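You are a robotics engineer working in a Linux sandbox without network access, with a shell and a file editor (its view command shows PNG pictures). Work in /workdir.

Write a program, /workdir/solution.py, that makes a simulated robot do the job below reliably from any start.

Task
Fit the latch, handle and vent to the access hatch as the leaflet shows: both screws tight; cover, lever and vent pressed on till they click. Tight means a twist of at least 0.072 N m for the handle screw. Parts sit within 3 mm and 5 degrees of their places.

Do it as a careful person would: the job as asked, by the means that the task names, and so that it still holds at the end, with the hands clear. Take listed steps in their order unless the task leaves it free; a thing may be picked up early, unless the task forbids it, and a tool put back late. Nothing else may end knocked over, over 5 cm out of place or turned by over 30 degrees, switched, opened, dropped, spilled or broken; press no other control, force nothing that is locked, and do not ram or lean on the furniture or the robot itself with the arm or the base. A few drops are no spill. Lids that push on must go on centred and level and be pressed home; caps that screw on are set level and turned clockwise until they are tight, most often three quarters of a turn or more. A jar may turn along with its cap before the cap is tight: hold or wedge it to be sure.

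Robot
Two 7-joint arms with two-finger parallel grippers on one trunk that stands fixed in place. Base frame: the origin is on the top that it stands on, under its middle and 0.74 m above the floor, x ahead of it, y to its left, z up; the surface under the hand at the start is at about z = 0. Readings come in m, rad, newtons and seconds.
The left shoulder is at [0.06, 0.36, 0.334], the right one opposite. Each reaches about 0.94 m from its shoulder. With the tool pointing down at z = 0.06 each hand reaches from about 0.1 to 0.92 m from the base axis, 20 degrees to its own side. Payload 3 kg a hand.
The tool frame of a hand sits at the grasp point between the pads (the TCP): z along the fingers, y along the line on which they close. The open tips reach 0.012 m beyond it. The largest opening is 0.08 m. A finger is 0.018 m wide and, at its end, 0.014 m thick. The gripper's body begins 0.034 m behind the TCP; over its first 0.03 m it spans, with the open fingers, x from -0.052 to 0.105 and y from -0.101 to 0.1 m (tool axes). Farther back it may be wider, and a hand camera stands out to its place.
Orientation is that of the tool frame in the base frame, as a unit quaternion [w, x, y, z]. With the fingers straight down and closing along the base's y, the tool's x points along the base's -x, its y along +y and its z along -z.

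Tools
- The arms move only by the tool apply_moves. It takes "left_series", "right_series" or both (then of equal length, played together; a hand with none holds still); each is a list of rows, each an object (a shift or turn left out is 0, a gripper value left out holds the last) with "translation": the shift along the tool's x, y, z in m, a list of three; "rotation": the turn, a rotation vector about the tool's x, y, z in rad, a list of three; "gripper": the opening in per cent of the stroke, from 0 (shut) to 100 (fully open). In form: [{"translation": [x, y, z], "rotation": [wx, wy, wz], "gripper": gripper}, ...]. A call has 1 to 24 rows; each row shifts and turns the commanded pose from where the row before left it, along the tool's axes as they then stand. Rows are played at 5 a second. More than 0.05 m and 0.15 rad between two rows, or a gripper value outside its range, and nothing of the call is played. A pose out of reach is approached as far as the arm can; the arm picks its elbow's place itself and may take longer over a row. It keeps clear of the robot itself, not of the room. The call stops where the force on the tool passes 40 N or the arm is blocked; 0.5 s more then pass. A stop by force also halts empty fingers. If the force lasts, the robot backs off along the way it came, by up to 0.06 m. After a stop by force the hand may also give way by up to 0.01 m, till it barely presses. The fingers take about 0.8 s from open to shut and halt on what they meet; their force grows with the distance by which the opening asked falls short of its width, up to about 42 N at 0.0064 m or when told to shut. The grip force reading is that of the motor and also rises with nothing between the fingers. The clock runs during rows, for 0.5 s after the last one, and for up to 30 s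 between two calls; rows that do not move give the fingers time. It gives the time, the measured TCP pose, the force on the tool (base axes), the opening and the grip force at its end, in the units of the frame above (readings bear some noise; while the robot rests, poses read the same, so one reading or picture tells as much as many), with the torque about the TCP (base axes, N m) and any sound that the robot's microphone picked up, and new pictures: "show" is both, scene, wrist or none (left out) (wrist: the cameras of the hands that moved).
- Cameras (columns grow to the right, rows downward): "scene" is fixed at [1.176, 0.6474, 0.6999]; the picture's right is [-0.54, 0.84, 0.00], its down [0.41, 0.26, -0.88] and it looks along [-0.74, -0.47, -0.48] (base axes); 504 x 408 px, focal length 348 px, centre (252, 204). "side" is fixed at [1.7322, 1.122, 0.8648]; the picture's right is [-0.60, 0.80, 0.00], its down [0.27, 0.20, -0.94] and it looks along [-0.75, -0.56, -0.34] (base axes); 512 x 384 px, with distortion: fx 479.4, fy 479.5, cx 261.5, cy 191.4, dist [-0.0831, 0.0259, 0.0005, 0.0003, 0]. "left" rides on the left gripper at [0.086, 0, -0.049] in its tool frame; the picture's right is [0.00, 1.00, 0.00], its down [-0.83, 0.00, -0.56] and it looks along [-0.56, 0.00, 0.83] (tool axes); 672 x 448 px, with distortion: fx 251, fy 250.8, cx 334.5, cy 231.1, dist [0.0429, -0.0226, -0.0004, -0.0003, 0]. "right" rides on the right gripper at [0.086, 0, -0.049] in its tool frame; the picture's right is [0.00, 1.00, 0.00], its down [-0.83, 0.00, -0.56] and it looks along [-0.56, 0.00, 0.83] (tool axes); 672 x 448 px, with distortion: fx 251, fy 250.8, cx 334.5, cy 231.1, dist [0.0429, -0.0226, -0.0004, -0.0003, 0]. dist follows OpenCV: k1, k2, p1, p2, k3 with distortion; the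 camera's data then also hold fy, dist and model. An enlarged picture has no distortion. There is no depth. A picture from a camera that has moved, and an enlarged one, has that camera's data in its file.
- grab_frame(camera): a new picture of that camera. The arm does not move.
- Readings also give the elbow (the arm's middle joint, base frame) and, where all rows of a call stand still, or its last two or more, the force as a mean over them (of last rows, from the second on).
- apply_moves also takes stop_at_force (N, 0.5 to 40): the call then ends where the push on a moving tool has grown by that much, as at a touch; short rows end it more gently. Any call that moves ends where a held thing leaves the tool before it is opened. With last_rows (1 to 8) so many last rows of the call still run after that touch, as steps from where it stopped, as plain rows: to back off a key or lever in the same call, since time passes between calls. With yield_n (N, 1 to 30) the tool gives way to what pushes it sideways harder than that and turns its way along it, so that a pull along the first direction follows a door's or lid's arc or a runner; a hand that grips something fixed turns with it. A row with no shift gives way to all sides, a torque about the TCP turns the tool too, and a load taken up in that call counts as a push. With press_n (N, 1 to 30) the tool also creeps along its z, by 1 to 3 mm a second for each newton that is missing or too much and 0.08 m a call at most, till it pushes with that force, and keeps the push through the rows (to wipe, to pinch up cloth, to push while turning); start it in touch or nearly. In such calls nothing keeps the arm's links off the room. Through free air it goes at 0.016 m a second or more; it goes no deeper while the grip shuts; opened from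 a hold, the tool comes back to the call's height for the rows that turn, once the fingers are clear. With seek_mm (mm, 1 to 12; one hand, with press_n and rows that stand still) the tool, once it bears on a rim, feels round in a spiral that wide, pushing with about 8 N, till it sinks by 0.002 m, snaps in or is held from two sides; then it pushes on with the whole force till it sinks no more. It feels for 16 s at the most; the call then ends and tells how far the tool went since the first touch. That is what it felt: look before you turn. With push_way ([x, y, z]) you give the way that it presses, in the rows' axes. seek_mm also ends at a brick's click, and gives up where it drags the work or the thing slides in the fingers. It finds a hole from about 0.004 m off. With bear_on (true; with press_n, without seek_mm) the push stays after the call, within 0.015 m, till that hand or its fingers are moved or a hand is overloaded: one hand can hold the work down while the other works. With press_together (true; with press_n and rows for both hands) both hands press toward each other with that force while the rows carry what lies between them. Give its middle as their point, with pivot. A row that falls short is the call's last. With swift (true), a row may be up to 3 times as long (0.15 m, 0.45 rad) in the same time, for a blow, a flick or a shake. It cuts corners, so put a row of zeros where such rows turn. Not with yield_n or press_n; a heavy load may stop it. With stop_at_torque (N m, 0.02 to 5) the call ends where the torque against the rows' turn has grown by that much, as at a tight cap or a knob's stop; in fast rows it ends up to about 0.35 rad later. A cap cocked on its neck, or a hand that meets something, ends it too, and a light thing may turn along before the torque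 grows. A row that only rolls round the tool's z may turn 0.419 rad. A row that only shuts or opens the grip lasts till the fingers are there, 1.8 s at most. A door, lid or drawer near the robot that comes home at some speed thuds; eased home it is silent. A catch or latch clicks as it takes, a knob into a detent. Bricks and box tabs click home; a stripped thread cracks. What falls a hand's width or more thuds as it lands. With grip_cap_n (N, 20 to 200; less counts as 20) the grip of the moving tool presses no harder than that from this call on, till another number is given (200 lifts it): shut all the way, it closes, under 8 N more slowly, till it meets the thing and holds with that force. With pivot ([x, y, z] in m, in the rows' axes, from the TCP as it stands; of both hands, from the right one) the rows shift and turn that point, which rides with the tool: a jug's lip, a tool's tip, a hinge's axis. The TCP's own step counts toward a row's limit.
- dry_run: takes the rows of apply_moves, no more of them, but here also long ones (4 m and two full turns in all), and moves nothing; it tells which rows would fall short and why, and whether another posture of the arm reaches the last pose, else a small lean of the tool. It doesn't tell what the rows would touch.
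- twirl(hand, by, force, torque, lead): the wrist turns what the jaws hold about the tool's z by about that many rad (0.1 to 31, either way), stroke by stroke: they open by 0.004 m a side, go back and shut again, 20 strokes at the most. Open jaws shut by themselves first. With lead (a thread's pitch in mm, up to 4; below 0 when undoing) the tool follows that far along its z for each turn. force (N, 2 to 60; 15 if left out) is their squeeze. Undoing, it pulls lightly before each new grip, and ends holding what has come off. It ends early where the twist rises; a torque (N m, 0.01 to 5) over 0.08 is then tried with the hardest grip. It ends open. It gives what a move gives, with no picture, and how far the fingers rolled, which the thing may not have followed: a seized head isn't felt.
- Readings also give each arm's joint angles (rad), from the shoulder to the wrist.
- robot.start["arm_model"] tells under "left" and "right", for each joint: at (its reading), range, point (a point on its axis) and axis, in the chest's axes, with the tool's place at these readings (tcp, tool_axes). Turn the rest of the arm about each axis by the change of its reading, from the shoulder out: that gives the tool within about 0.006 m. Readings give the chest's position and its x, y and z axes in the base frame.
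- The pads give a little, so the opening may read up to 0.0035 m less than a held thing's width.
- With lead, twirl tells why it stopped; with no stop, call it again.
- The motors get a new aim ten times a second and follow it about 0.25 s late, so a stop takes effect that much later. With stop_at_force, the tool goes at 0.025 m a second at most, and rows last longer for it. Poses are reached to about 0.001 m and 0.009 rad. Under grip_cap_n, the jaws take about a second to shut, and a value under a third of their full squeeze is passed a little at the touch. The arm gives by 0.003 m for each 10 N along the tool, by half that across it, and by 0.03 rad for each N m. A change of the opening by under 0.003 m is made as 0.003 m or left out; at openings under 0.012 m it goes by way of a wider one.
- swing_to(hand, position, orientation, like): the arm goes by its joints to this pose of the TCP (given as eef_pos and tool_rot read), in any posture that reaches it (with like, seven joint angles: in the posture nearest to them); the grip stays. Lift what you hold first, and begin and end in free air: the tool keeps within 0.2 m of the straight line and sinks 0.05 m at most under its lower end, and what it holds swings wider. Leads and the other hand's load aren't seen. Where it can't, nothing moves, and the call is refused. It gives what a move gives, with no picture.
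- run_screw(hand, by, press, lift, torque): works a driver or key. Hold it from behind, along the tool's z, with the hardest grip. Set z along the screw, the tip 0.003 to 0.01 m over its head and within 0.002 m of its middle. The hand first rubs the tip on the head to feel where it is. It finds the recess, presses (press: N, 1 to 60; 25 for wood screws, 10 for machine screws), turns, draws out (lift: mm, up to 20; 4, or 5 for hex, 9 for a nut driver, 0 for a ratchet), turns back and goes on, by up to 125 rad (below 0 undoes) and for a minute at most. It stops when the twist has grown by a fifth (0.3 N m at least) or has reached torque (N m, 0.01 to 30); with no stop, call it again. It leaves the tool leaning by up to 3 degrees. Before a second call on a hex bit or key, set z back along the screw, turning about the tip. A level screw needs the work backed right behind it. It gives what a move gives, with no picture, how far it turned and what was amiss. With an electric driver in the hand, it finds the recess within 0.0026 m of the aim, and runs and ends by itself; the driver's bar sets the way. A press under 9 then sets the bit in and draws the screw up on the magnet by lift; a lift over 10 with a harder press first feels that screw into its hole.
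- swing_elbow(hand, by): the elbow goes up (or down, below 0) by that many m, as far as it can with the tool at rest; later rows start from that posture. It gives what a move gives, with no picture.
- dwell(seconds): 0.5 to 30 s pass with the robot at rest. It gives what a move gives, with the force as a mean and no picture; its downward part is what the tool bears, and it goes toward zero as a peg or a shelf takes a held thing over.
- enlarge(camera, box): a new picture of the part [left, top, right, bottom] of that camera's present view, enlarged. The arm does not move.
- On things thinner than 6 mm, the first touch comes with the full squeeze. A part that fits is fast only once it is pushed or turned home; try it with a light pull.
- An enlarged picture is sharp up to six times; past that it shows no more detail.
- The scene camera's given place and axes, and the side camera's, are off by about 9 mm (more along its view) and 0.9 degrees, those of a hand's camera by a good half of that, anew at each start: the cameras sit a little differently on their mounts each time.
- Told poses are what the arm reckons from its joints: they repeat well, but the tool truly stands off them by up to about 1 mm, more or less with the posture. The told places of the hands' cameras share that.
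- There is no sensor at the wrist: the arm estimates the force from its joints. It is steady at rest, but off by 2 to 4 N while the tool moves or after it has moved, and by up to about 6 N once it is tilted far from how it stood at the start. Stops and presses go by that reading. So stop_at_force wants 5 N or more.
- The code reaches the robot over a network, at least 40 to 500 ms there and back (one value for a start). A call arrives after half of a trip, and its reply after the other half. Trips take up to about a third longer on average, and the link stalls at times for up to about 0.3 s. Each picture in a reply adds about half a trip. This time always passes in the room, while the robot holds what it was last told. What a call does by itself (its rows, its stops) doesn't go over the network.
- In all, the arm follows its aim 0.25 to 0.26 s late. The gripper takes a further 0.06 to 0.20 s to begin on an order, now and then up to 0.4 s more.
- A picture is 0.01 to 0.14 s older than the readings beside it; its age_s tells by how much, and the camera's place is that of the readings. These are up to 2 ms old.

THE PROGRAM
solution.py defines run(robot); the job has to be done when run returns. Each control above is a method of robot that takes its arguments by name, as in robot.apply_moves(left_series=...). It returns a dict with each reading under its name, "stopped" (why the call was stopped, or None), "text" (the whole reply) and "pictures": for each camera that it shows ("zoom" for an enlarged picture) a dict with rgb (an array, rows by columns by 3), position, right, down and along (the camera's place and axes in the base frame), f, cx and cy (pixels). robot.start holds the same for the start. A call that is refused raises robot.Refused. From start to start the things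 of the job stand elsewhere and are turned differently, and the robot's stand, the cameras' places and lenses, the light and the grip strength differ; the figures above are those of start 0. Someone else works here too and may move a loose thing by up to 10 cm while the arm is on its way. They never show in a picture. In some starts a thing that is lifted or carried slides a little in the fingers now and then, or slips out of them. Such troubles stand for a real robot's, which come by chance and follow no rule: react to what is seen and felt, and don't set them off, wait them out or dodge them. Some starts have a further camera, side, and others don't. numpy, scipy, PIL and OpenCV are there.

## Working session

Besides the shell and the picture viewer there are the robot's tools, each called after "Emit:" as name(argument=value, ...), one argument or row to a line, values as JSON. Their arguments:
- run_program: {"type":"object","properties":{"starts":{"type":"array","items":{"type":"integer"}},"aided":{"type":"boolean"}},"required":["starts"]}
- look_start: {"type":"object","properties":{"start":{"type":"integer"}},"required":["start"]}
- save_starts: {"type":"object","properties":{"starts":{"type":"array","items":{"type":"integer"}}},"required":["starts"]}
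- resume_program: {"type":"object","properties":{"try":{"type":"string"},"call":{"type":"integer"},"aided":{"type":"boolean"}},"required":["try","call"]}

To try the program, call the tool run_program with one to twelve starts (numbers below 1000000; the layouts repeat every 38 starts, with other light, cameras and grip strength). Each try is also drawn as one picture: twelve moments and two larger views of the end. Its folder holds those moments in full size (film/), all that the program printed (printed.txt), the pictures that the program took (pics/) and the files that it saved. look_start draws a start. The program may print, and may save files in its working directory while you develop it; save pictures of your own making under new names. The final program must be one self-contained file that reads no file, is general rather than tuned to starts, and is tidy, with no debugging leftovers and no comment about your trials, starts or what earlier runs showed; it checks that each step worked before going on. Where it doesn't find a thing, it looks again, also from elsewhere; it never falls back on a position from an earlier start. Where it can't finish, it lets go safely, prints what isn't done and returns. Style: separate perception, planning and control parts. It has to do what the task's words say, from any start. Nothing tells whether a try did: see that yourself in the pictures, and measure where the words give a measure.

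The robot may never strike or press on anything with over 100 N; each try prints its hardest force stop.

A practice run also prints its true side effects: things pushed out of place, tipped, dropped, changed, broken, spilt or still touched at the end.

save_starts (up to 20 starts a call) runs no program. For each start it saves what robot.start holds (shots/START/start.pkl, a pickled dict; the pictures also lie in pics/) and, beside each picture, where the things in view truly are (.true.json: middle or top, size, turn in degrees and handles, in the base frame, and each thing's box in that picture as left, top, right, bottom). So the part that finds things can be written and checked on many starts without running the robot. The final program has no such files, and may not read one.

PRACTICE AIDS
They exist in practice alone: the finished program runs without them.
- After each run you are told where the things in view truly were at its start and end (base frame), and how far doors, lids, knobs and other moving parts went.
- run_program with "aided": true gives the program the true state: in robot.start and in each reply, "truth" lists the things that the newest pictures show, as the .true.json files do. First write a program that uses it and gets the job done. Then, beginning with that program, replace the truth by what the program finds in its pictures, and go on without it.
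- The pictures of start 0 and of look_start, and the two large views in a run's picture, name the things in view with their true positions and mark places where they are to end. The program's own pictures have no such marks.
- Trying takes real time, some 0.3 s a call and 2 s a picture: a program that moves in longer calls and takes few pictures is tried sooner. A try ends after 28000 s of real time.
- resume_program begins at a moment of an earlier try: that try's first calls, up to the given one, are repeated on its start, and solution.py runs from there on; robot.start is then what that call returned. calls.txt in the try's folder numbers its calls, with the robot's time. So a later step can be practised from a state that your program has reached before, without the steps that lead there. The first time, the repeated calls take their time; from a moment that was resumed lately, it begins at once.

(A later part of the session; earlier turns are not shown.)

```bash
cd /workdir; cat src/a_geometry.py src/b_parts.py src/d_kinematics.py src/g_control.py
```

```text
"""Fits the latch, handle and vent to the access hatch, in the order of the leaflet.

The file has five parts: geometry, models, perception, planning and control, followed by the job.
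Lengths are in metres, angles in radians, and poses are 4 x 4 matrices.
"""
import collections
import functools
import itertools
import math

import cv2
import numpy as np
from scipy import ndimage
from scipy.sparse import csgraph
from scipy.spatial.transform import Rotation

MM = 0.001
DEG = math.pi / 180
EX, EY, EZ = np.eye(3)


# ======================================================================================
# Geometry
# ======================================================================================

def unit(v):
    v = np.asarray(v, float)
    return v / np.maximum(np.linalg.norm(v, axis=-1, keepdims=True), 1e-12)


def skew(v):
    return np.array([[0, -v[2], v[1]], [v[2], 0, -v[0]], [-v[1], v[0], 0]])


def rotations(axis, angles):
    """Rotation matrices about one axis, for an array of angles."""
    k = skew(axis)
    angles = np.asarray(angles, float)[..., None, None]
    return np.eye(3) + np.sin(angles) * k + (1 - np.cos(angles)) * (k @ k)


def rotation_of(vector):
    angle = float(np.linalg.norm(vector))
    return rotations(np.asarray(vector) / angle, angle) if angle > 1e-12 else np.eye(3)


def vector_of(rotation):
    return Rotation.from_matrix(rotation).as_rotvec()


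def frame(position=(0, 0, 0), rotation=None):
    pose = np.eye(4)
    pose[:3, 3] = position
    if rotation is not None:
        pose[:3, :3] = rotation
    return pose


def shift(x=0.0, y=0.0, z=0.0):
    return frame((x, y, z))


def turn(axis, angle):
    return frame(rotation=rotations(axis, angle))


def flat(x, y, z, yaw):
    return frame((x, y, z), rotations(EZ, yaw))


def inverse(pose):
    return frame(-pose[:3, :3].T @ pose[:3, 3], pose[:3, :3].T)


def moved(pose, offset):
    """The pose shifted along the axes that it is given in."""
    return frame(pose[:3, 3] + offset, pose[:3, :3])


def apply(pose, points):
    return np.asarray(points, float) @ pose[:3, :3].T + pose[:3, 3]


def place_of(pose):
    return pose[:3, 3].copy()


def yaw_of(pose):
    return math.atan2(pose[1, 0], pose[0, 0])


def wrap(angle):
    return (angle + math.pi) % (2 * math.pi) - math.pi


def bearing(azimuth, slant):
    """The direction that leans from straight up toward the azimuth."""
    return np.array([math.sin(slant) * math.cos(azimuth), math.sin(slant) * math.sin(azimuth), math.cos(slant)])


def angle_between(a, b):
    return math.acos(float(np.clip(unit(a) @ unit(b), -1, 1)))


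def difference(a, b):
    """Distance and angle between two poses."""
    cosine = (np.trace(a[:3, :3].T @ b[:3, :3]) - 1) / 2
    return float(np.linalg.norm(a[:3, 3] - b[:3, 3])), math.acos(float(np.clip(cosine, -1, 1)))


def blend(a, b, share):
    step = vector_of(a[:3, :3].T @ b[:3, :3]) * share
    return frame(a[:3, 3] + (b[:3, 3] - a[:3, 3]) * share, a[:3, :3] @ rotation_of(step))


def axes_from(z, y):
    """The rotation whose z axis is z and whose y axis is as near to y as it can be."""
    z = unit(z)
    x = unit(np.cross(y, z))
    return np.column_stack([x, np.cross(z, x), z])


class Kind:
    """A sort of part: its shape, its symmetries, where it can be pinched and how it can lie.

    A pinch is a point, the line along which the fingers close, the width there, and how far
    the tips have to reach past the point for a safe hold (below zero they may stay short of it).
    A round part is the same after any turn about its z axis.
    """

    def __init__(self, name, shape, pinches=(), turns=1, is_round=False, ups=(EZ,), others=()):
        self.name, self.shape, self.is_round = name, shape.finish(), is_round
        self.pinches = [(np.array(point) * MM, unit(axis), width * MM, past * MM) for point, axis, width, past in pinches]
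        self.turns, turns = turns, 24 if is_round else turns
        self.symmetries = [other @ turn(EZ, 2 * math.pi * i / turns) for other in (np.eye(4), *others)
                           for i in range(turns)]
        self.corners = shape.corners()
        self.middle = (self.corners.min(0) + self.corners.max(0)) / 2
        self.radius = np.linalg.norm(self.corners - self.middle, axis=1).max()
        self.ups = [unit(up) for up in ups]

    def lying(self, up, x, y, yaw, level=0.0):
        """The pose in which the part rests on a level top with that side up and its middle over x, y."""
        rotation = rotations(EZ, yaw) @ axes_from(up, EY if abs(up[1]) < 0.9 else EZ).T
        middle = rotation @ self.middle
        return frame((x - middle[0], y - middle[1], level - (self.corners @ up).min()), rotation)


HATCH_TOP = 55 * MM
SPINDLE_AXIS = shift(-62 * MM, 38 * MM)
VENT_AXIS = shift(62 * MM, -22 * MM)
SCREW_PITCH = 19.5 * MM
# The walls around the vent's hole by which the hatch can be dragged: where, along which yaw, how thick.
HATCH_WALLS = (((0.1037, -0.022, 0.05), 90 * DEG, 42.5 * MM), ((0.062, -0.0733, 0.05), 0.0, 61.5 * MM))


def hatch_shape():
    shape = Shape(3).box((-125, 125), (-95, 95), (15, 55))
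    shape.square((-62, 38, 55), (53.4, 53.4)).ring((-62, 38, 52.5), 25.2).ring((62, -22, 55), 45)
    shape.ring((-81.5, 38, 52.5), 5.6).ring((-42.5, 38, 52.5), 5.6).square((-62, 95, 33), (21.6, 20), EY)
    for xs in ((-109, -43), (43, 109)):
        shape.box(xs, (-104, -95), (15, 57), drawn=False)
    return shape.box((-123, 123), (-93, 93), (0, 15), drawn=False)


def latch_shape():
    shape = Shape(1.5).box((-10, 10), (-19, 57.3), (0, 18.4)).box((-28, 28), (57.3, 60.3), (0, 18.4), 0.3)
    shape.box((-7, 7), (58.3, 71), (2.7, 15.7), 2.3)
    return shape.square((0, 0, 18.4), (9.6, 9.6)).square((0, 0, 0), (9.6, 9.6), -EZ)


def plate_shape():
    shape = Shape(1.5).box((-26, 26), (-26, 26), (0, 9.8))
    for z, up in ((9.8, 1), (0, -1)):
        shape.ring((0, 0, z), 13.2, up).ring((-19.5, 0, z), 6, up).ring((19.5, 0, z), 6, up)
    return shape


def vent_shape():
    shape = Shape(2).cylinder(58, (12, 20.7)).cylinder(43, (0, 12))
    for index, diameter in enumerate((46, 40, 34, 28, 22, 16, 10, 5)):
        shape.ring((0, 0, 20.7), diameter, dark=(-1) ** index)
    return shape


def cover_shape():
    return Shape(1.5).box((-29.5, 29.5), (-29.5, 29.5), (0, 14.8), 0.4).ring((0, 0, 14.8), 15)


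def cassette_shape():
    return Shape(1.2).cylinder(24, (0, 9.5)).ring((0, 0, 9.5), 15).ring((0, 0, 0), 15, -1)


def screw_shape():
    shape = Shape(0.8).cylinder(9, (0, 3)).cylinder(7.2, (3, 4), rims=(1,))
    return shape.cylinder(4.7, (-22.1, 0), radius=0.9, rims=(-1,))


def lever_shape():
    shape = Shape(2).cylinder(20, (1.2, 42.8)).cylinder(16, (0, 44.8), drawn=False)
    shape.ring((0, 0, 44.8), 16, dark=0).ring((0, 0, 0), 18, -1, 0).square((0, 0, 0), (8.8, 8.8), -EZ)
    shape.box((0, 111.6), (-9, 9), (30.2, 43.3), 3.2)
    for side in (1, -1):
        shape.square((59.6, 0, 36.75 + 6.55 * side), (99.2, 13.2), side * EZ, 0)
        shape.square((59.6, 9 * side, 36.75), (99.2, 8.3), side * EY, 0)
    return shape


def driver_shape():
    """Its origin is the tip of the bit."""
    shape = Shape(3).box((-20.7, 20.7), (-20.7, 20.7), (109, 220), 5).cylinder(27, (86, 110), rims=())
    return shape.cylinder(6.9, (0, 87), rims=()).box((-5, 5), (-20, 26), (97, 107), drawn=False)


HATCH = Kind("hatch", hatch_shape())
LATCH = Kind("latch", latch_shape(), [((0, 43, 9.2), EX, 20, -4.5), ((0, 25, 9.2), EZ, 18.4, -4.5),
                                      ((0, 26, 9.2), EX, 20, -4.5)],
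             ups=(EZ, -EZ, (0.972, -0.236, 0), (-0.972, -0.236, 0)))
SPINDLE = Kind("spindle", Shape(1.5).box((-4, 4), (-4, 4), (-36, 36), 0.5),
               [((0, 0, 27), EY, 8, 2), ((0, 0, 0), EY, 8, 1)], turns=4, ups=(EX,), others=[turn(EX, math.pi)])
CASSETTE = Kind("cassette", cassette_shape(), [((0, 0, 4.75), EY, 24, -0.5), ((0, 0, 4.75), EZ, 9.5, 0)],
                is_round=True, ups=(EZ, EX), others=[shift(z=9.5 * MM) @ turn(EX, math.pi)])
PLATE = Kind("plate", plate_shape(), [((0, 0, 4.9), EY, 52, -1.5), ((0, 0, 4.9), EX, 52, -1.5)], turns=2,
             ups=(EZ, -EZ, EX, EY))
SCREW = Kind("screw", screw_shape(), [((0, 0, 1.7), EY, 9, 2.5), ((0, 0, -9.1), (-0.116, 0, 0.993), 26.6, 2)],
             is_round=True, ups=((0.993, 0, 0.116), EX))
COVER = Kind("cover", cover_shape(), [((0, 0, 7.4), EY, 59, -3.5)], turns=4, ups=(EZ, -EZ, EX))
LEVER = Kind("lever", lever_shape(), [((0, 0, 10), EX, 20, 2), ((0, 0, 18), EY, 20, 2)]
             + [((x, 0, 36.75), *across) for x in (38, 23, 56, 76) for across in ((EY, 18, -1.5), (EZ, 13.1, -3))],
             ups=(EY, -EY, -EZ))
VENT = Kind("vent", vent_shape(), [((0, 0, 16.3), EY, 58, -0.5)], is_round=True, ups=(EZ, -EZ))
DRIVER = Kind("driver", driver_shape(), [((0, 0, 192), EY, 41.4, 9), ((0, 0, 192), EX, 41.4, 9)])

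# Where each part goes, in the leaflet's order: its place in the hatch's frame, how far short of
# that place the fingers let go of it, and the straight way by which it gets that far.
Seat = collections.namedtuple("Seat", "name kind home short way")
SEATS = [Seat(name, kind, home, np.array(short) * MM, np.array(way) * MM) for name, kind, home, short, way in (
    ("latch", LATCH, shift(-62 * MM, 37.7 * MM, 23.5 * MM), (0, 27, 0), (0, -58, 0)),
    ("spindle", SPINDLE, SPINDLE_AXIS @ shift(z=54 * MM), (0, 0, 0), (0, 0, -42)),
    ("cassette", CASSETTE, SPINDLE_AXIS @ shift(z=42 * MM), (0, 0, 9.3), (0, 0, -43)),
    ("rose plate", PLATE, SPINDLE_AXIS @ shift(z=52.5 * MM), (0, 0, 0), (0, 0, -42)),
    ("first screw", SCREW, SPINDLE_AXIS @ shift(-SCREW_PITCH, 0, 62.3 * MM), (0, 0, 14), (0, 0, -12)),
    ("second screw", SCREW, SPINDLE_AXIS @ shift(SCREW_PITCH, 0, 62.3 * MM), (0, 0, 14), (0, 0, -12)),
    ("rose cover", COVER, SPINDLE_AXIS @ shift(z=55 * MM), (0, 0, 1), (0, 0, -39)),
    ("lever", LEVER, SPINDLE_AXIS @ flat(0, 0, 70 * MM, -90 * DEG), (0, 0, 5), (0, 0, -20)),
    ("vent", VENT, VENT_AXIS @ shift(z=43 * MM), (0, 0, 2), (0, 0, -15)))]


def holders_shape():
    """The blocks that hold driver, spindle and lever. The origin is on the bench under the driver."""
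    shape = Shape(2.5).box((-52.7, 52.7), (-35, 35), (0, 70)).ring((0, 0, 70), 11)
    shape.box((-45, 71), (101.3, 141.3), (0, 20)).ring((-32, 121.3, 20), 12.5)
    shape.ring((10, 121.3, 20), 6.5).ring((52, 121.3, 20), 6.5)
    shape.box((-25, 94), (188.2, 217.8), (0, 12), 2.5).box((82.3, 94), (188.2, 217.8), (9, 42), 2.5)
    return shape.box((-14.4, -6.6), (199, 206.8), (12, 28), 0.5).finish()


def leaflet_shape():
    """The leaflet on its stand, seen from the same origin as the holders."""
    shape = Shape().box((18, 452), (-330, -100), (58, 74), drawn=False)
    for xs in ((24, 62), (406, 444)):
        shape.box(xs, (-330, -115), (0, 60), drawn=False)
    return shape.box((21, 449), (-373, -43), (195, 211), drawn=False, rotation=rotations(EX, -54 * DEG))


def surroundings_shape():
    """The bench, and with room to spare what stands beside the work."""
    shape = Shape().box((-900, 1500), (-900, 900), (-100, 0), drawn=False)
    shape.box((10, 462), (-560, -285), (0, 350), drawn=False)
    return shape.box((575, 1100), (-900, -80), (0, 900), drawn=False).box((600, 1100), (-80, 270), (0, 60), drawn=False)


def landmarks_shape():
    """What shows the bench from afar: the holders, the driver in its holder and the leaflet."""
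    shape, page = holders_shape(), Shape(12).box((26, 446), (-353, -47), (196, 200), rotation=rotations(EX, -54 * DEG))
    shape.edges = np.vstack([shape.edges, DRIVER.shape.edges, page.edges])
    shape.solids += DRIVER.shape.solids + page.solids
    return shape


HOLDERS = holders_shape()
LANDMARKS = landmarks_shape()
LEAFLET = leaflet_shape()
SURROUNDINGS = surroundings_shape()
DRIVER_IN_HOLDER = shift(z=6 * MM)
SPINDLE_IN_HOLDER = shift(-32 * MM, 121.3 * MM, 40 * MM)


def hand_shape(opening):
    """The gripper in the tool frame. The first four solids are the pads."""
    shape, half = Shape(), opening / MM / 2
    for x, zs, ys in ((6, (-6, 12), (0, 14)), (9, (-6, 9), (0, 14)),
                      (10, (-14, -6), (3, 20)), (10.5, (-34, -14), (8, 26))):
        for side in (-1, 1):
            shape.box((-x, x), sorted(side * (half + y) for y in ys), zs, drawn=False)
    for xs, y, zs in (((-22, 22), 103, (-64, -34)), ((-32, 32), 104, (-104, -56)), ((-53, -28), 18, (-84, -43)),
                      ((28, 72), 8, (-104, -68)), ((-46, 46), 100, (-152, -104))):
        shape.box(xs, (-y, y), zs, drawn=False)
    shape.box((73, 98), (-18, 18), (-80, -52), drawn=False, rotation=rotations(EY, -34 * DEG))
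    return shape.cylinder(96, (-200, -152), drawn=False)


# ======================================================================================
# Planning: the arms
# ======================================================================================

def angle_about(axis, a, b):
    """The turn about an axis that takes the vectors a to the vectors b."""
    return np.arctan2(np.cross(a, b) @ axis, np.sum(a * b, -1) - (a @ axis) * (b @ axis))


def angles_about_two(first, second, a, b):
    """Both ways to take a to b by a turn about the second axis and then one about the first.

    The axes are at right angles. Each way comes with the mask of the rows for which it exists.
    """
    along_first, along_second = b @ first, a @ second
    rest = np.sum(a * a, -1) - along_first ** 2 - along_second ** 2
    across = np.sqrt(np.maximum(rest, 0))[:, None] * np.cross(first, second)
    middle = along_first[:, None] * first + along_second[:, None] * second
    return [(angle_about(first, c, b), angle_about(second, a, c), rest > 0)
            for c in (middle + across, middle - across)]


class Arm:
    """Kinematics of one arm, with its links as rows of spheres."""

    def __init__(self, start, side):
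        model = start["arm_model"][side]
        chest = frame(start["chest position"], np.array(start["chest axes"]).T)
        self.side = side
        self.low, self.high = np.array(model["range"]).T
        self.axes = unit(np.array(model["axis"]) @ chest[:3, :3].T)
        self.points = apply(chest, model["point"])
        self.tool = chest @ frame(model["tcp"], Rotation.from_matrix(np.array(model["tool_axes"]).T).as_matrix())
        straight = self.links(-np.array([model["at"]]))[0]
        self.axes = np.array([straight[i + 1, :3, :3] @ self.axes[i] for i in range(7)])
        self.points = np.array([apply(straight[i + 1], self.points[i]) for i in range(7)])
        self.tool = straight[7] @ self.tool
        self.shoulder, self.elbow, self.wrist = shoulder, elbow, wrist = self.points[[1, 3, 5]]
        upper, fore, across = self.axes[2], self.axes[4], self.axes[3]
        flange = apply(self.tool, (0, 0, -0.21))
        spheres = ([(0, shoulder - EZ * d, 0.085) for d in (0.1, 0.2, 0.28)]
                   + [(1, shoulder + self.axes[1] * d, 0.07) for d in (-0.06, 0.06)]
                   + [(2, shoulder + upper * np.sign(upper @ (elbow - shoulder)) * d, 0.068) for d in (0.1, 0.17, 0.24)]
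                   + [(3, elbow + across * d, 0.062) for d in (-0.055, 0.055)]
                   + [(5, wrist - fore * np.sign(fore @ (wrist - elbow)) * d, 0.066) for d in (0.3, 0.23, 0.16)]
                   + [(5, wrist - fore * np.sign(fore @ (wrist - elbow)) * d + self.axes[5] * side, 0.056)
                      for d in (0.09, 0) for side in (-0.07, 0, 0.07)]
                   + [(6, flange + self.tool[:3, 2] * d, 0.052) for d in (-0.035, 0.01)])
        self.sphere_links = np.array([link for link, _, _ in spheres])
        self.sphere_points = np.array([[*point, 1] for _, point, _ in spheres])
        self.radii = np.array([radius for _, _, radius in spheres])

    def links(self, joints):
        """For each posture, the motions of the foot and the seven links from the zero posture."""
        poses = np.tile(np.eye(4), (len(joints), 8, 1, 1))
        for i in range(7):
            step = np.tile(np.eye(4), (len(joints), 1, 1))
            step[:, :3, :3] = rotations(self.axes[i], joints[:, i])
            step[:, :3, 3] = self.points[i] - step[:, :3, :3] @ self.points[i]
            poses[:, i + 1] = poses[:, i] @ step
        return poses

    def forward(self, joints):
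        return self.links(np.array([joints]))[0, 7] @ self.tool

    def postures(self, pose, last=None):
        """The elbow-bent postures within the joint ranges that put the tool at the pose."""
        if last is None:
            last = np.arange(self.low[6] + 0.03, self.high[6], 0.06)
        motion = pose @ inverse(self.tool)
        seen = apply(inverse(motion), self.shoulder) - self.points[6]
        seen = rotations(self.axes[6], last) @ seen + self.points[6] - self.wrist
        upper, fore = self.shoulder - self.elbow, self.wrist - self.elbow
        cosine = (upper @ upper + fore @ fore - np.sum(seen ** 2, -1)) / (
            2 * np.linalg.norm(upper) * np.linalg.norm(fore))
        reached = np.abs(cosine) < 1
        last, seen = last[reached], seen[reached]
        bend = wrap(angle_about(self.axes[3], fore, upper) - np.arccos(cosine[reached]))
        found = [np.zeros((0, 7))]
        wanted = rotations(self.axes[3], -bend) @ upper - fore
        for fifth, sixth, exists in angles_about_two(self.axes[4], self.axes[5], seen, wanted):
            below = (rotations(self.axes[3], bend) @ rotations(self.axes[4], fifth)
                     @ rotations(self.axes[5], sixth) @ rotations(self.axes[6], last))
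            above = motion[:3, :3] @ below.transpose(0, 2, 1)
            along = np.tile(self.axes[2], (len(last), 1))
            for first, second, _ in angles_about_two(self.axes[0], self.axes[1], along, above @ self.axes[2]):
                rest = rotations(self.axes[1], -second) @ rotations(self.axes[0], -first) @ above
                third = angle_about(self.axes[2], self.axes[1], rest @ self.axes[1])
                found.append(np.column_stack([first, second, third, bend, fifth, sixth, last])[exists])
        found = np.vstack(found)
        return found[np.all((found > self.low) & (found < self.high), 1)]

    def spheres(self, links):
        """The centres of the spheres that wrap the arm, for each posture."""
        return np.einsum("nkij,kj->nki", links[:, self.sphere_links, :3], self.sphere_points)

    def slack(self, joints):
        """How far the postures are from the ends of the joint ranges."""
        return np.minimum(joints - self.low, self.high - joints).min(-1)

    def strain(self, joints):
        """A cost for postures near the ends of the ranges, stretched out or twisted round."""
        near_end = np.maximum(0.45 - self.slack(joints), 0) / 0.45
        stretched = np.maximum(1.0 - joints[:, 3], 0)
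        twisted_round = np.maximum(np.abs(joints[:, [2, 4]]) - 1.4, 0).sum(1) + 3 * np.maximum(0.1 - joints[:, 5], 0)
        return 1.2 * near_end ** 2 + 2 * stretched + twisted_round + 0.1 * np.abs(joints[:, [2, 4]]).sum(1)


# ======================================================================================
# Control: one arm with its gripper and camera
# ======================================================================================

class Hand:
    FULL_OPENING = 0.08
    CAMERA_AXES = axes_from((-0.5623, 0, 0.8269), (-0.8269, 0, -0.5623))

    def __init__(self, robot, side, world):
        self.robot, self.side, self.world = robot, side, world
        self.arm = Arm(robot.start, side)
        self.load = None
        self.clicks = 0
        self.read(robot.start)
        self.aim = self.pose
        first = robot.start["pictures"][side]
        self.lens = Picture(first)
        self.told_mount = frame(apply(inverse(self.pose), first["position"]), self.CAMERA_AXES)
        self.mount = np.eye(4)

    def read(self, reply):
        w, x, y, z = reply[f"{self.side}_tool_rot"]
        self.pose = frame(reply[f"{self.side}_eef_pos"], Rotation.from_quat([x, y, z, w]).as_matrix())
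        self.joints = np.array(reply[f"{self.side}_joint angles"])
        self.opening = reply[f"{self.side}_finger_gap"]
        self.force = np.array(reply[f"{self.side}_wrist_force"])
        self.clicks += "click" in reply.get("text", "")
        centres = self.arm.spheres(self.arm.links(self.joints[None]))[0]
        self.world.arms[self.side] = ([(True, frame(c), np.full(3, r + 0.02)) for c, r in zip(centres, self.arm.radii)]
                                      + [(False, self.pose @ shift(0.025, 0, -0.08), np.array([0.11, 0.13, 0.12]))])
        return reply

    def space(self, opening=None, without=()):
        return Space(self.world, self.arm, self.opening if opening is None else opening, self.load, without)

    def go(self, pose, *onward, posture=None, without=()):
        """Swings through free air to the pose, in a posture from which it can glide through the onward ones."""
        if posture is None:
            posture = self.space(without=without).best_posture(self.joints, pose, *onward)[0]
        route = None if posture is None else self.space().route(self.joints, posture)
        if route is None:
            raise Trouble("there is no free way for the arm")
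        for joints in route[:-1]:
            self.swing(self.arm.forward(joints), joints)
        self.swing(pose, route[-1])

    def go_to_any(self, options):
        """Goes to the start of the first of the options (cost, poses, posture) that it can get to."""
        trouble = Trouble("the arm can't reach the place")
        for _, poses, posture in options:
            try:
                self.go(poses[0], posture=posture)
                return poses
            except Trouble as error:
                trouble = error
                if isinstance(error, Dropped):
                    break
        raise trouble

    def swing(self, pose, joints, halvings=1):
        """Goes by the joints. A swing that is refused is split, and in the end made along straight lines."""
        x, y, z, w = Rotation.from_matrix(pose[:3, :3]).as_quat()
        try:
            self.settle(pose, self.read(self.robot.swing_to(hand=self.side, position=pose[:3, 3].tolist(),
                                                            orientation=[w, x, y, z], like=joints.tolist())))
        except self.robot.Refused:
            between = np.linspace(self.joints, joints, 7)[1:-1]
            if halvings:
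                self.swing(self.arm.forward(between[2]), between[2], halvings - 1)
                self.swing(pose, joints, halvings - 1)
            else:
                self.glide(*map(self.arm.forward, between), pose, step=20 * MM)
        if self.aim is not pose and difference(self.aim, pose)[0] > 0.1 * MM:
            raise Trouble("the arm did not get to where it was sent")

    def settle(self, wanted, reply):
        """Keeps track of the pose that the motors aim at, and of whether the load is still there."""
        distance, angle = difference(self.pose, wanted)
        self.aim = self.pose if reply["stopped"] or distance > 8 * MM or angle > 0.1 else wanted
        if self.load is not None and (self.opening < 1 * MM or "left the" in (reply["stopped"] or "")):
            raise Dropped(f"the {self.load[0].name} slipped out of the fingers")

    def play(self, rows, **options):
        return self.read(self.robot.apply_moves(**{f"{self.side}_series": rows}, **options))

    def glide(self, *poses, step=15 * MM, **options):
        """Moves along straight lines through the poses, by at most a step per row. Tells how far short it ended."""
        path = [self.aim]
        for pose in poses:
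            distance, angle = difference(path[-1], pose)
            count = max(1, math.ceil(max(distance / step, angle / min(8 * step, 0.14))))
            path += [blend(path[-1], pose, (i + 1) / count) for i in range(count)]
        for first in range(0, len(path) - 1, 24):
            part = path[first:first + 25]
            steps = [inverse(a) @ b for a, b in zip(part, part[1:])]
            reply = self.play([{"translation": s[:3, 3].tolist(), "rotation": vector_of(s[:3, :3]).tolist()}
                               for s in steps], **options)
            self.settle(part[-1], reply)
            if self.aim is not part[-1]:
                break
        return difference(self.pose, poses[-1])[0]

    def feel_along(self, *poses, force=8, step=4 * MM):
        """Glides till it meets something. A stop that does not come again at the same place was no touch."""
        poses, before = list(poses), np.inf
        while True:
            short = self.glide(poses[0], step=step, stop_at_force=force)
            if short < 1.5 * MM and len(poses) > 1:
                poses, before = poses[1:], np.inf
            elif short < 1.5 * MM or before - short < 2 * MM:
                return difference(self.pose, poses[-1])[0]
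            else:
                before = short
                self.glide(blend(self.pose, poses[0], -3 * MM / short))

    def get_clear(self):
        """Lifts the hand into free air."""
        lifted = self.space().lifted(self.aim)
        if lifted is not None and difference(lifted, self.aim)[0] > 1 * MM:
            self.glide(lifted, step=8 * MM)

    def set_opening(self, opening):
        if abs(opening - self.opening) > 1.5 * MM:
            self.play([{"gripper": float(np.clip(100 * opening / self.FULL_OPENING, 0, 100))}])

    def grip(self, force):
        self.play([{"gripper": 0}], grip_cap_n=force)

    def zoom(self, points, margin=0.0):
        """An enlarged picture of the part of the view that holds the points."""
        pixels, depth = self.lens.project(np.array(points), self.pose @ self.told_mount @ self.mount)
        low, high = np.clip([pixels.min(0), pixels.max(0)], 0, self.lens.size)
        half = (high - low) / 2 + margin * self.lens.focal / depth.min()
        half = self.lens.size / 2 * np.clip((2 * half / self.lens.size).max(), 1 / 6, 1)
        middle = np.clip((low + high) / 2, half, self.lens.size - half)
        reply = self.robot.enlarge(camera=self.side, box=[*(middle - half).tolist(), *(middle + half).tolist()])
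        picture = Picture(reply["pictures"]["zoom"], self.mount)
        self.pose = picture.told @ inverse(self.told_mount)
        picture.in_the_way = hand_shape(self.opening).placed(self.pose)[:9]
        return picture

    def wide_picture(self):
        return Picture(self.robot.grab_frame(camera=self.side)["pictures"][self.side])
```

```bash
cd /workdir; cat src/e_planning.py src/f_choices.py
```

```text
# ======================================================================================
# Planning: clearance and routes
# ======================================================================================

class Trouble(Exception):
    """A step did not work as it was planned."""


class Dropped(Trouble):
    """What the hand held has left it."""


class Lost(Trouble):
    """A thing was not found, wherever it was looked for."""


class Thing:
    """A part with its last known pose, which is None while it is lost or held."""

    def __init__(self, name, kind, pose=None, seat=None):
        self.name, self.kind, self.pose, self.seat = name, kind, pose, seat
        self.fitted = False
        self.was_held = False
        self.last_place = None

    @property
    def middle(self):
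        return apply(self.pose, self.kind.middle)


class World:
    """What is known about the room."""

    MAST = (False, shift(-0.03, 0, 0.5), np.array([0.11, 0.07, 0.5]))
    UNSEEN = (False, shift(0.85, 0, 0), np.array([0.65, 1.2, 0.37]))
    BENCH_TOP = np.array([[-0.2, -0.1], [0.57, 0.27]])

    def __init__(self):
        self.bench = None
        self.is_surveyed = False
        self.hatch, self.driver = Thing("hatch", HATCH), Thing("driver", DRIVER)
        self.parts = [Thing(seat.name, seat.kind, seat=seat) for seat in SEATS]
        self.things = [self.hatch, self.driver, *self.parts]
        self.arms = {}

    def riders(self):
        """The parts that are in or on the hatch."""
        return [part for part in self.parts if part.fitted or part.pose is not None
                and is_inside(False, np.array([0.125, 0.095, 0.2]), apply(inverse(self.hatch.pose), part.middle))]

    def loose(self):
        return [part for part in self.parts if part.pose is not None and not part.fitted]

    def move_hatch(self, pose):
        for part in self.riders():
            part.pose = pose @ inverse(self.hatch.pose) @ part.pose
        self.hatch.pose = pose

    def shapes(self, without=()):
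        """The holders and the things, each with its pose."""
        fixed = [] if self.bench is None else [(HOLDERS, self.bench), (LEAFLET, self.bench)]
        return fixed + [(t.kind.shape, t.pose) for t in self.things if t.pose is not None and t not in without]

    def solids(self, without=()):
        return [solid for shape, pose in self.shapes(without) for solid in shape.placed(pose)]

    def obstacles(self, side, without=()):
        fixed = [self.UNSEEN] if self.bench is None else SURROUNDINGS.placed(self.bench)
        if self.bench is not None and not self.is_surveyed:
            fixed.append((True, self.bench, np.array([0.06, 0.06, 0.24])))
        others = [solid for other, solids in self.arms.items() if other != side for solid in solids]
        return Solids(fixed + [self.MAST] + others + self.solids(without))

    def overhang(self, points):
        """How far points lie beyond the edge of the bench."""
        local = apply(inverse(self.bench), points)[..., :2]
        return np.maximum(self.BENCH_TOP[0] - local, local - self.BENCH_TOP[1]).max(-1)


class Solids:
    """Boxes and cylinders, with the distances of other things from them."""

    def __init__(self, placed):
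        self.round, self.poses, self.halves = (np.array(column) for column in zip(*placed))
        self.spans = self.extents(slice(None), self.poses[:, :3, :3])

    def distances(self, points):
        axes = self.poses[:, :3, :3]
        local = points @ np.hstack(list(axes)) - np.einsum("oj,oji->oi", self.poses[:, :3, 3], axes).ravel()
        local = np.abs(local).reshape(points.shape[:-1] + (-1, 3))
        local[..., self.round, 0] = np.hypot(local[..., self.round, 0], local[..., self.round, 1])
        local[..., self.round, 1] = 0
        beyond = local - self.halves
        return np.linalg.norm(np.maximum(beyond, 0), axis=-1) + np.minimum(beyond.max(-1), 0)

    def extents(self, index, axes):
        """How far solids reach along axes that are given in their own frames."""
        sizes = np.abs(axes) * self.halves[index, None]
        return sizes[..., 2] + np.where(self.round[index, None], np.hypot(sizes[..., 0], sizes[..., 1]),
                                        sizes[..., 0] + sizes[..., 1])

    def lowest(self, poses):
        """The height of our lowest point, for each pose that we may be put in."""
        placed = np.asarray(poses)[:, None] @ self.poses
        return (placed[..., 2, 3] - self.extents(slice(None), placed[..., 2:3, :3])[..., 0]).min(1)

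    def gaps(self, others, poses, far=0.03, enough=-np.inf):
        """For each pose of the other solids and each of these, at least how far it is from all of ours.

        A pose is not looked at further once one of its gaps is found to be under enough.
        """
        placed = np.asarray(poses)[:, None] @ others.poses
        centres, spans = placed[..., :3, 3], others.extents(slice(None), placed[..., :3, :3])
        gaps = np.full(placed.shape[:2], far)
        for o, pose in enumerate(self.poses):
            offsets = centres - pose[:3, 3]
            n, k = np.nonzero(np.all(np.abs(offsets) - spans - self.spans[o] < gaps[..., None], -1)
                              & (gaps.min(1, keepdims=True) >= enough))
            if not len(n):
                continue
            theirs, offset = placed[n, k, :3, :3].transpose(0, 2, 1) @ pose[:3, :3], offsets[n, k] @ pose[:3, :3]
            apart = np.full(len(n), -np.inf)
            for axes_of in (self.face_axes, self.edge_axes):
                near = np.nonzero(apart < gaps[n, k])[0]
                if len(near):
                    axes = axes_of(theirs[near], offset[near])
                    along = np.abs(axes @ offset[near, :, None])[..., 0] - self.extents([o], axes)
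                    along -= others.extents(k[near], axes @ theirs[near].transpose(0, 2, 1))
                    apart[near] = np.maximum(apart[near], along.max(1))
            gaps[n, k] = np.minimum(gaps[n, k], apart)
        return gaps

    @staticmethod
    def face_axes(theirs, offset):
        radial = unit(offset[:, None] * (1, 1, 0) + 1e-7)
        return np.concatenate([np.broadcast_to(np.eye(3), theirs.shape), theirs, radial], 1)

    @staticmethod
    def edge_axes(theirs, _):
        return unit(np.concatenate([theirs @ skew(axis) for axis in np.eye(3)], 1) + 1e-7)


@functools.lru_cache(maxsize=None)
def hand_solids(millimetres):
    return Solids(hand_shape(millimetres * MM).solids)


class Space:
    """The room that one arm has, with its fingers at some opening and maybe a load between them.

    A load is a kind and its pose in the tool frame.
    """

    BODY_MARGIN = np.where(np.arange(len(hand_shape(0).solids)) < 8, 0, 2 * MM)
    ARM_MARGIN = 8 * MM
    FREE = 12 * MM
    CLUTTER = 56 * MM

    def __init__(self, world, arm, opening, load=None, without=()):
        self.world, self.arm, self.load = world, arm, load
        self.obstacles = world.obstacles(arm.side, without)
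        self.hand = hand_solids(round(opening / MM))
        self.carried = None if load is None else Solids(load[0].shape.placed(load[1]))

    def hand_gaps(self, poses):
        return (self.obstacles.gaps(self.hand, poses) - self.BODY_MARGIN).min(1)

    def gaps(self, poses):
        """The clearance in free air, which begins above whatever may lie on the bench unnoticed."""
        gaps = np.minimum(self.hand_gaps(poses), self.hand.lowest(poses) - self.CLUTTER)
        if self.load is not None:
            gaps = np.min([gaps, self.obstacles.gaps(self.carried, poses).min(1), self.carried.lowest(poses) - self.CLUTTER], 0)
        return gaps

    def arm_gaps(self, joints):
        """The clearance of the links from the room, and of forearm and hand from the arm's own foot."""
        arm, links = self.arm, self.arm.links(joints)
        centres, tools = arm.spheres(links), links[:, 7] @ arm.tool
        moving, lower, outer = arm.sphere_links >= 2, arm.sphere_links <= 2, arm.sphere_links >= 5
        room = self.obstacles.distances(centres[:, moving]).min(-1) - arm.radii[moving]
        own = (np.linalg.norm(centres[:, outer, None] - centres[:, None, arm.sphere_links <= 1], axis=-1)
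               - arm.radii[outer, None] - arm.radii[arm.sphere_links <= 1])
        in_tool = (centres[:, lower] - tools[:, None, :3, 3]) @ tools[:, :3, :3]
        hand = self.hand.distances(in_tool).min(-1) - arm.radii[lower]
        return np.min([room.min(1), own.min((1, 2)), hand.min(1)], 0) - self.ARM_MARGIN

    def postures(self, *poses):
        """Postures at the first pose from which the arm can glide through the others, and their costs."""
        later = None
        for index, pose in reversed(list(enumerate(poses))):
            joints = self.arm.postures(pose)
            joints = joints[self.arm.slack(joints) > 0.04]
            joints = joints[self.arm_gaps(joints) > 0] if len(joints) else joints
            costs = self.arm.strain(joints)
            if later is not None and len(joints):
                distance, angle = difference(pose, poses[index + 1])
                steps = np.abs(joints[:, None] - later[0]).max(-1)
                costs = np.maximum(costs, np.where(steps < 0.2 + 6 * distance + 1.5 * angle, later[1], np.inf).min(1))
            later = joints[costs < np.inf], costs[costs < np.inf]
            if not len(later[0]):
                break
        return later

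    def best_posture(self, now, *poses):
        """The best of these postures for an arm that comes from the given one, and its cost."""
        joints, costs = self.postures(*poses)
        if not len(joints):
            return None, np.inf
        costs = costs + 0.3 * np.abs(joints - now).max(1) + 0.1 * np.linalg.norm(joints - now, axis=1)
        return joints[np.argmin(costs)], costs.min()

    def lifted(self, pose, least=0.0):
        """The pose raised till the hand is in free air, or None."""
        poses = np.array([moved(pose, EZ * height) for height in np.arange(least, least + 0.24, 0.01)])
        free = np.nonzero(self.gaps(poses) > self.FREE + 4 * MM)[0]
        return poses[free[0]] if len(free) else None

    def can_swing(self, a, b):
        shares = np.linspace(0, 1, 3 + int(np.abs(b - a).sum() / 0.06))
        joints = a + shares[:, None] * (b - a)
        tools = self.arm.links(joints)[:, 7] @ self.arm.tool
        places = tools[:, :3, 3]
        line = places[0] + shares[:, None] * (places[-1] - places[0])
        if np.linalg.norm(places - line, axis=1).max() > 0.16 or places[:, 2].min() < line[:, 2].min() - 0.04:
            return False
        if self.load is not None:
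            overhang, leans = self.world.overhang(places), np.arccos(-tools[:, 2, 2].clip(-1, 1))
            if overhang.max() > max(overhang[[0, -1]].max() + 5 * MM, -0.04):
                return False
            if leans.max() > leans[[0, -1]].max() + 25 * DEG:
                return False
        for gaps, wanted in ((self.gaps(tools), self.FREE), (self.arm_gaps(joints), 0)):
            if gaps.min() < min(wanted, gaps[0] - 1 * MM):
                return False
        return True

    def stops_between(self, a, b, random):
        """Postures that a route may pass through, in ever wider batches."""
        ends = [self.arm.forward(a), self.arm.forward(b)]
        for wide in (0, 0, 0.5, 1, 1, 1.5, 1.5):
            batch = []
            for share, height in itertools.product((0, 0.25, 0.5, 0.75, 1), (0.04, 0.12)):
                near = np.clip(a + share * (b - a) + random.normal(0, 0.5 * wide, 7), self.arm.low, self.arm.high)
                pose = self.arm.forward(near)
                pose[:3, 3] = blend(*ends, share)[:3, 3] + random.normal(0, 0.01 + 0.05 * wide, 3)
                pose[2, 3] = max(pose[2, 3], 0.05) + height * (1 + wide)
                pose = self.lifted(pose)
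                joints = [] if pose is None else self.postures(pose)[0]
                if len(joints):
                    batch.append(joints[np.argmin(np.linalg.norm(joints - near, axis=1))])
            yield batch

    def route(self, a, b):
        """The postures to swing through from a to b, or None."""
        if self.can_swing(a, b):
            return [b]
        nodes, checked = [a, b], {(0, 1): False}
        for batch in self.stops_between(a, b, np.random.default_rng(1)):
            nodes += batch
            heights = np.array([self.arm.forward(node)[2, 3] for node in nodes])
            costs = 0.8 + 1.35 * np.abs(np.array(nodes)[:, None] - nodes).max(-1) + 2 * heights
            while True:
                for edge, passable in checked.items():
                    costs[edge] = costs[edge] if passable else np.inf
                before = csgraph.dijkstra(costs, indices=0, return_predecessors=True)[1]
                if before[1] < 0:
                    break
                chain = [1]
                while chain[0]:
                    chain.insert(0, before[chain[0]])
                for i, j in zip(chain, chain[1:]):
                    if (i, j) not in checked:
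                        checked[i, j] = self.can_swing(nodes[i], nodes[j])
                    if not checked[i, j]:
                        break
                else:
                    return [nodes[i] for i in chain[1:]]
        return None


# ======================================================================================
# Planning: views and grasps
# ======================================================================================

def downward(yaw, pitch=0.0):
    """The tool pointing down with its camera facing along yaw; pitch turns the camera downward."""
    return rotations(EZ, yaw) @ rotations(EY, pitch) @ np.diag([-1.0, 1.0, -1.0])


def cheapest(space, now, options, count=1, limit=12):
    """Of options (cost, poses), so many of the best that the arm can reach, as (cost, poses, posture)."""
    found = []
    for cost, poses in sorted(options, key=lambda option: option[0]):
        if len(found) >= limit or len(found) >= count and cost >= found[count - 1][0]:
            break
        posture, strain = space.best_posture(now, *poses)
        if posture is not None:
            found = sorted([*found, (cost + strain, poses, posture)], key=lambda option: option[0])
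    return found[:count]


def plan_views(hand, points, distance, slant, earlier=(), azimuth=None, without=()):
    """Tool poses that show the points well, and from another side than earlier eyes did."""
    space, solids, middle = hand.space(), hand.world.solids(without), points.mean(0)
    offset = place_of(hand.told_mount)
    options = []
    for around, lean, scale in itertools.product(np.arange(16) * math.pi / 8, (0, -14 * DEG, 14 * DEG), (1, 1.4, 1.9)):
        way = bearing(around, slant + lean)
        eye = middle + way * distance * scale
        cost = 5 * hidden(points, eye, solids).mean() + abs(lean) + 1.5 * (scale - 1)
        cost += sum(4 * max(0.0, 0.8 - angle_between(way, other - middle)) for other in earlier)
        cost += 0 if azimuth is None else 2 * abs(wrap(around - azimuth))
        rotation = downward(around + math.pi, max(0.0, 26 * DEG - slant - lean) + min(0.0, 45 * DEG - slant - lean))
        pose = frame(eye - rotation @ offset, rotation)
        options.append((cost + 0.2 * difference(pose, hand.pose)[1], [pose]))
    free = space.gaps([poses[0] for _, poses in options]) > Space.FREE + 5 * MM
    return cheapest(space, hand.joints, itertools.compress(options, free), 4)


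def plan_rest(hand):
    """A pose high over the arm's own foot, out of the other arm's way."""
    side = np.sign(hand.arm.shoulder[1])
    return frame(hand.arm.shoulder + (0.27, 0.14 * side, 0.17), downward(0.5 * side))


class Grasps:
    """Ways to hold a part: tool poses in its frame, the points pinched, the widths there and costs."""

    TIP = 12 * MM

    def __init__(self, rows):
        self.poses, self.points, self.widths, self.costs = (np.array(column) for column in zip(*rows))

    @classmethod
    def in_use(cls, hand):
        return cls([(inverse(hand.load[1]), np.zeros(3), hand.opening + 1 * MM, 0.0)])


@functools.lru_cache(maxsize=None)
def grasps_of(kind):
    """All the ways to hold a kind of part in which only the pads touch it."""
    rows, own = [], Solids(kind.shape.solids)
    for rank, (point, axis, width, past) in enumerate(kind.pinches):
        spots = [(0, depth) for depth in np.linspace(3 * MM, Grasps.TIP - past, 7 if past < 9 * MM else 1)]
        spots += [(side * 4.5 * MM, depth * MM) for side in (-1, 1) for depth in (5, 8.4) if 0 < past < 9 * MM]
        poses, costs = [], []
        for sign, angle, (across, depth) in itertools.product((1, -1), np.arange(48) * 7.5 * DEG, spots):
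            rotation = rotations(axis, angle) @ axes_from(np.cross(axis, EY if axis[0] == 1 else EX), sign * axis)
            shallow = (depth - 3 * MM) / max(Grasps.TIP - past - 3 * MM, 1 * MM)
            poses.append(frame(point - rotation @ (across, 0, depth), rotation))
            costs.append(0.15 * rank + 0.8 * shallow ** 2 + 40 * abs(across))
        gaps = own.gaps(hand_solids(round(width / MM + 3)), poses)
        clear = (gaps[:, 4:].min(1) > 1 * MM) & (gaps[:, :4].min(1) > 0.8 * MM)
        rows += [(poses[i], point, width, costs[i]) for i in np.nonzero(clear)[0]]
    return Grasps(rows)


Reach = collections.namedtuple("Reach", "cost grasp held opening tool out over is_nudged")


class Access:
    """The ways in which a hand can get at a part that is at some pose, to take it or to leave it there.

    Empty, the hand comes from "out" or goes there; with the part it passes through "over".
    The part travels the given way for its last stretch. With a nudge, a turn about the vertical
    and a shift toward one finger, the hand stands off by so much and the closing fingers move the part.
    """

    def __init__(self, hand, kind, pose, play, without=(), way=-0.03 * EZ, grasps=None, wanted=True, nudge=(0, 0)):
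        self.hand, self.kind, self.pose, self.way, self.without = hand, kind, pose, way, without
        self.grasps = grasps = grasps or grasps_of(kind)
        self.part, self.solved, self.is_nudged = Solids(kind.shape.placed(pose)), {}, any(nudge)
        copies = pose @ np.array(kind.symmetries)
        upward = np.einsum("ci,gij->gcj", copies[:, 2, :3], grasps.poses[:, :3, :3])
        lean, roll = np.arccos(-upward[..., 2].clip(-1, 1)), np.arcsin(np.abs(upward[..., 1]).clip(0, 1))
        possible = (lean < 62 * DEG) & (roll < (8 if kind.is_round else 40) * DEG) & np.reshape(wanted, (-1, 1))
        self.grasp, self.copy = np.nonzero(possible)
        self.costs = 0.6 * (lean[possible] / (30 * DEG)) ** 2 + 2 * roll[possible]
        self.tools = copies[self.copy] @ grasps.poses[self.grasp]
        room = play + 2 * abs(nudge[1]) + min(2 * kind.radius, 0.06) * math.sin(abs(nudge[0]))
        self.openings = np.minimum(grasps.widths[self.grasp] + room, hand.FULL_OPENING)
        if self.is_nudged:
            points = np.einsum("nij,nj->ni", copies[self.copy, :3, :3], grasps.points[self.grasp]) + copies[self.copy, :3, 3]
            self.tools[:, :3, 3] -= points
            self.tools = turn(EZ, nudge[0]) @ self.tools
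            self.tools[:, :3, 3] += points + unit(self.tools[:, :3, 1] * (1, 1, 0)) * nudge[1]
        self.obstacles = hand.world.obstacles(hand.side, without)
        for opening in set(self.openings):
            these = np.nonzero(self.openings == opening)[0]
            self.costs[these] += self.tightness(opening, self.tools[these])
        self.priors = np.full(len(grasps.costs), np.inf)
        np.minimum.at(self.priors, self.grasp, self.costs)
        self.usable = self.priors < np.inf

    def tightness(self, opening, tools):
        fingers = hand_solids(round(opening / MM))
        gaps = self.obstacles.gaps(fingers, tools, 8 * MM, 0.0) - Space.BODY_MARGIN
        tips, body = gaps[:, :4].min(1), gaps[:, 4:].min(1)
        free = (tips > 0.5 * MM) & (body > 0)
        if self.is_nudged and free.any():
            free[free] = self.part.gaps(fingers, tools[free], 2 * MM).min(1) > 1.5 * MM
        return np.where(free, 0.4 * np.maximum(1 - tips / (2 * MM), 0) + 0.5 * np.maximum(1 - body / (6 * MM), 0), np.inf)

    def way_out(self, space, tool):
        """The poses by which the empty hand gets clear: straight up, or first back along the fingers."""
        for back in (0, 0.025, 0.045, 0.08):
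            turning = tool @ shift(z=-back)
            poses = [blend(tool, turning, share) for share in np.linspace(0, 1, 7)[1:-1]]
            poses += [moved(turning, EZ * height) for height in np.arange(0, 0.25, 0.01)]
            gaps = np.minimum(space.hand_gaps(poses), self.part.gaps(space.hand, poses).min(1))
            free = np.nonzero(np.minimum(gaps, space.hand.lowest(poses) - Space.CLUTTER)[8:] > Space.FREE + 4 * MM)[0]
            if len(free) and gaps[:8 + free[0]].min() > 0:
                return [turning, poses[8 + free[0]]] if back else [poses[8 + free[0]]]
        return None

    def way_over(self, space, tool):
        """The poses by which the hand gets clear with the part. It may brush what the part lay against."""
        start = moved(tool, -self.way)
        upright = self.way[2] < 0
        for back in (0, 0.025, 0.045, 0.08) if upright else (0,):
            lifted = tool if back else start
            turning = moved(lifted, EZ * 3 * MM) @ shift(z=-back) if back else start
            over = space.lifted(turning)
            if over is not None:
                poses = [blend(a, b, share) for a, b in ((tool, turning), (turning, over)) for share in np.arange(1, 9) / 8]
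                brushing = self.obstacles.gaps(space.carried, [tool, *poses]).min(1)
                if space.hand_gaps(poses).min() > -0.5 * MM and brushing.min() > min(brushing[0], 0) - 2 * MM:
                    return [turning, over]
        return None

    def reach(self, row):
        hand, index, tool = self.hand, self.grasp[row], self.tools[row]
        empty = Space(hand.world, hand.arm, self.openings[row], None, self.without)
        held = inverse(self.kind.symmetries[self.copy[row]] @ self.grasps.poses[index])
        loaded = Space(hand.world, hand.arm, self.grasps.widths[index], (self.kind, held), self.without)
        if self.is_nudged:
            before, after = (self.obstacles.gaps(loaded.carried, [pose]).min() for pose in (self.pose @ inverse(held), tool))
            if after < min(before, 0) - 1.5 * MM:
                return None
        if not len(empty.postures(tool)[0]):
            return None
        out = self.way_out(empty, tool)
        over = out and self.way_over(loaded, tool)
        if not over:
            return None
        cost = self.costs[row] + empty.best_posture(hand.joints, *out[::-1], tool, *over)[1]
        return Reach(cost, index, held, self.openings[row], tool, out, over, self.is_nudged) if cost < np.inf else None

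    def solve(self, index):
        """The best reach with one of the grasps, or None."""
        if index not in self.solved:
            rows, best = np.nonzero((self.grasp == index) & (self.costs < np.inf))[0], None
            priors = self.costs[rows] + [0.3 * difference(self.tools[row], self.hand.pose)[1] for row in rows]
            for prior, row in sorted(zip(priors, rows)):
                if best is not None and prior >= best.cost:
                    break
                reach = self.reach(row)
                best = reach if best is None or reach and reach.cost < best.cost else best
            self.solved[index] = best
        return self.solved[index]


class Choice:
    """Accesses to several places as one. Each comes with the cost of choosing it."""

    def __init__(self, options):
        self.options, self.grasps = options, options[0][1].grasps
        self.priors = np.min([cost + access.priors for cost, access in options], 0)
        self.usable = self.priors < np.inf

    def solve(self, index):
        reaches = [reach._replace(cost=reach.cost + cost) for cost, access in self.options
                   if access.usable[index] and (reach := access.solve(index))]
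        return min(reaches, key=lambda reach: reach.cost, default=None)


def best_transfer(*accesses, patience=40):
    """The cost and the reaches of the best grasp that serves at all the places, or None."""
    grasps = accesses[0].grasps
    priors = grasps.costs + sum(access.priors for access in accesses)
    best, found = None, 0
    for _ in range(patience):
        index = np.argmin(priors)
        if priors[index] == np.inf or best is not None and (priors[index] > best[0] - 0.5 or found > 5):
            break
        reaches = list(itertools.takewhile(bool, (access.solve(index) for access in accesses)))
        alike = np.einsum("gij,ij->g", grasps.poses[:, :3, :3], grasps.poses[index, :3, :3]) > 2.9
        priors[alike] += 0.05 if len(reaches) == len(accesses) else 0.7
        priors[index] = np.inf
        if len(reaches) == len(accesses):
            found += 1
            cost = grasps.costs[index] + sum(reach.cost for reach in reaches)
            best = (cost, *reaches) if best is None or cost < best[0] else best
    return best
```

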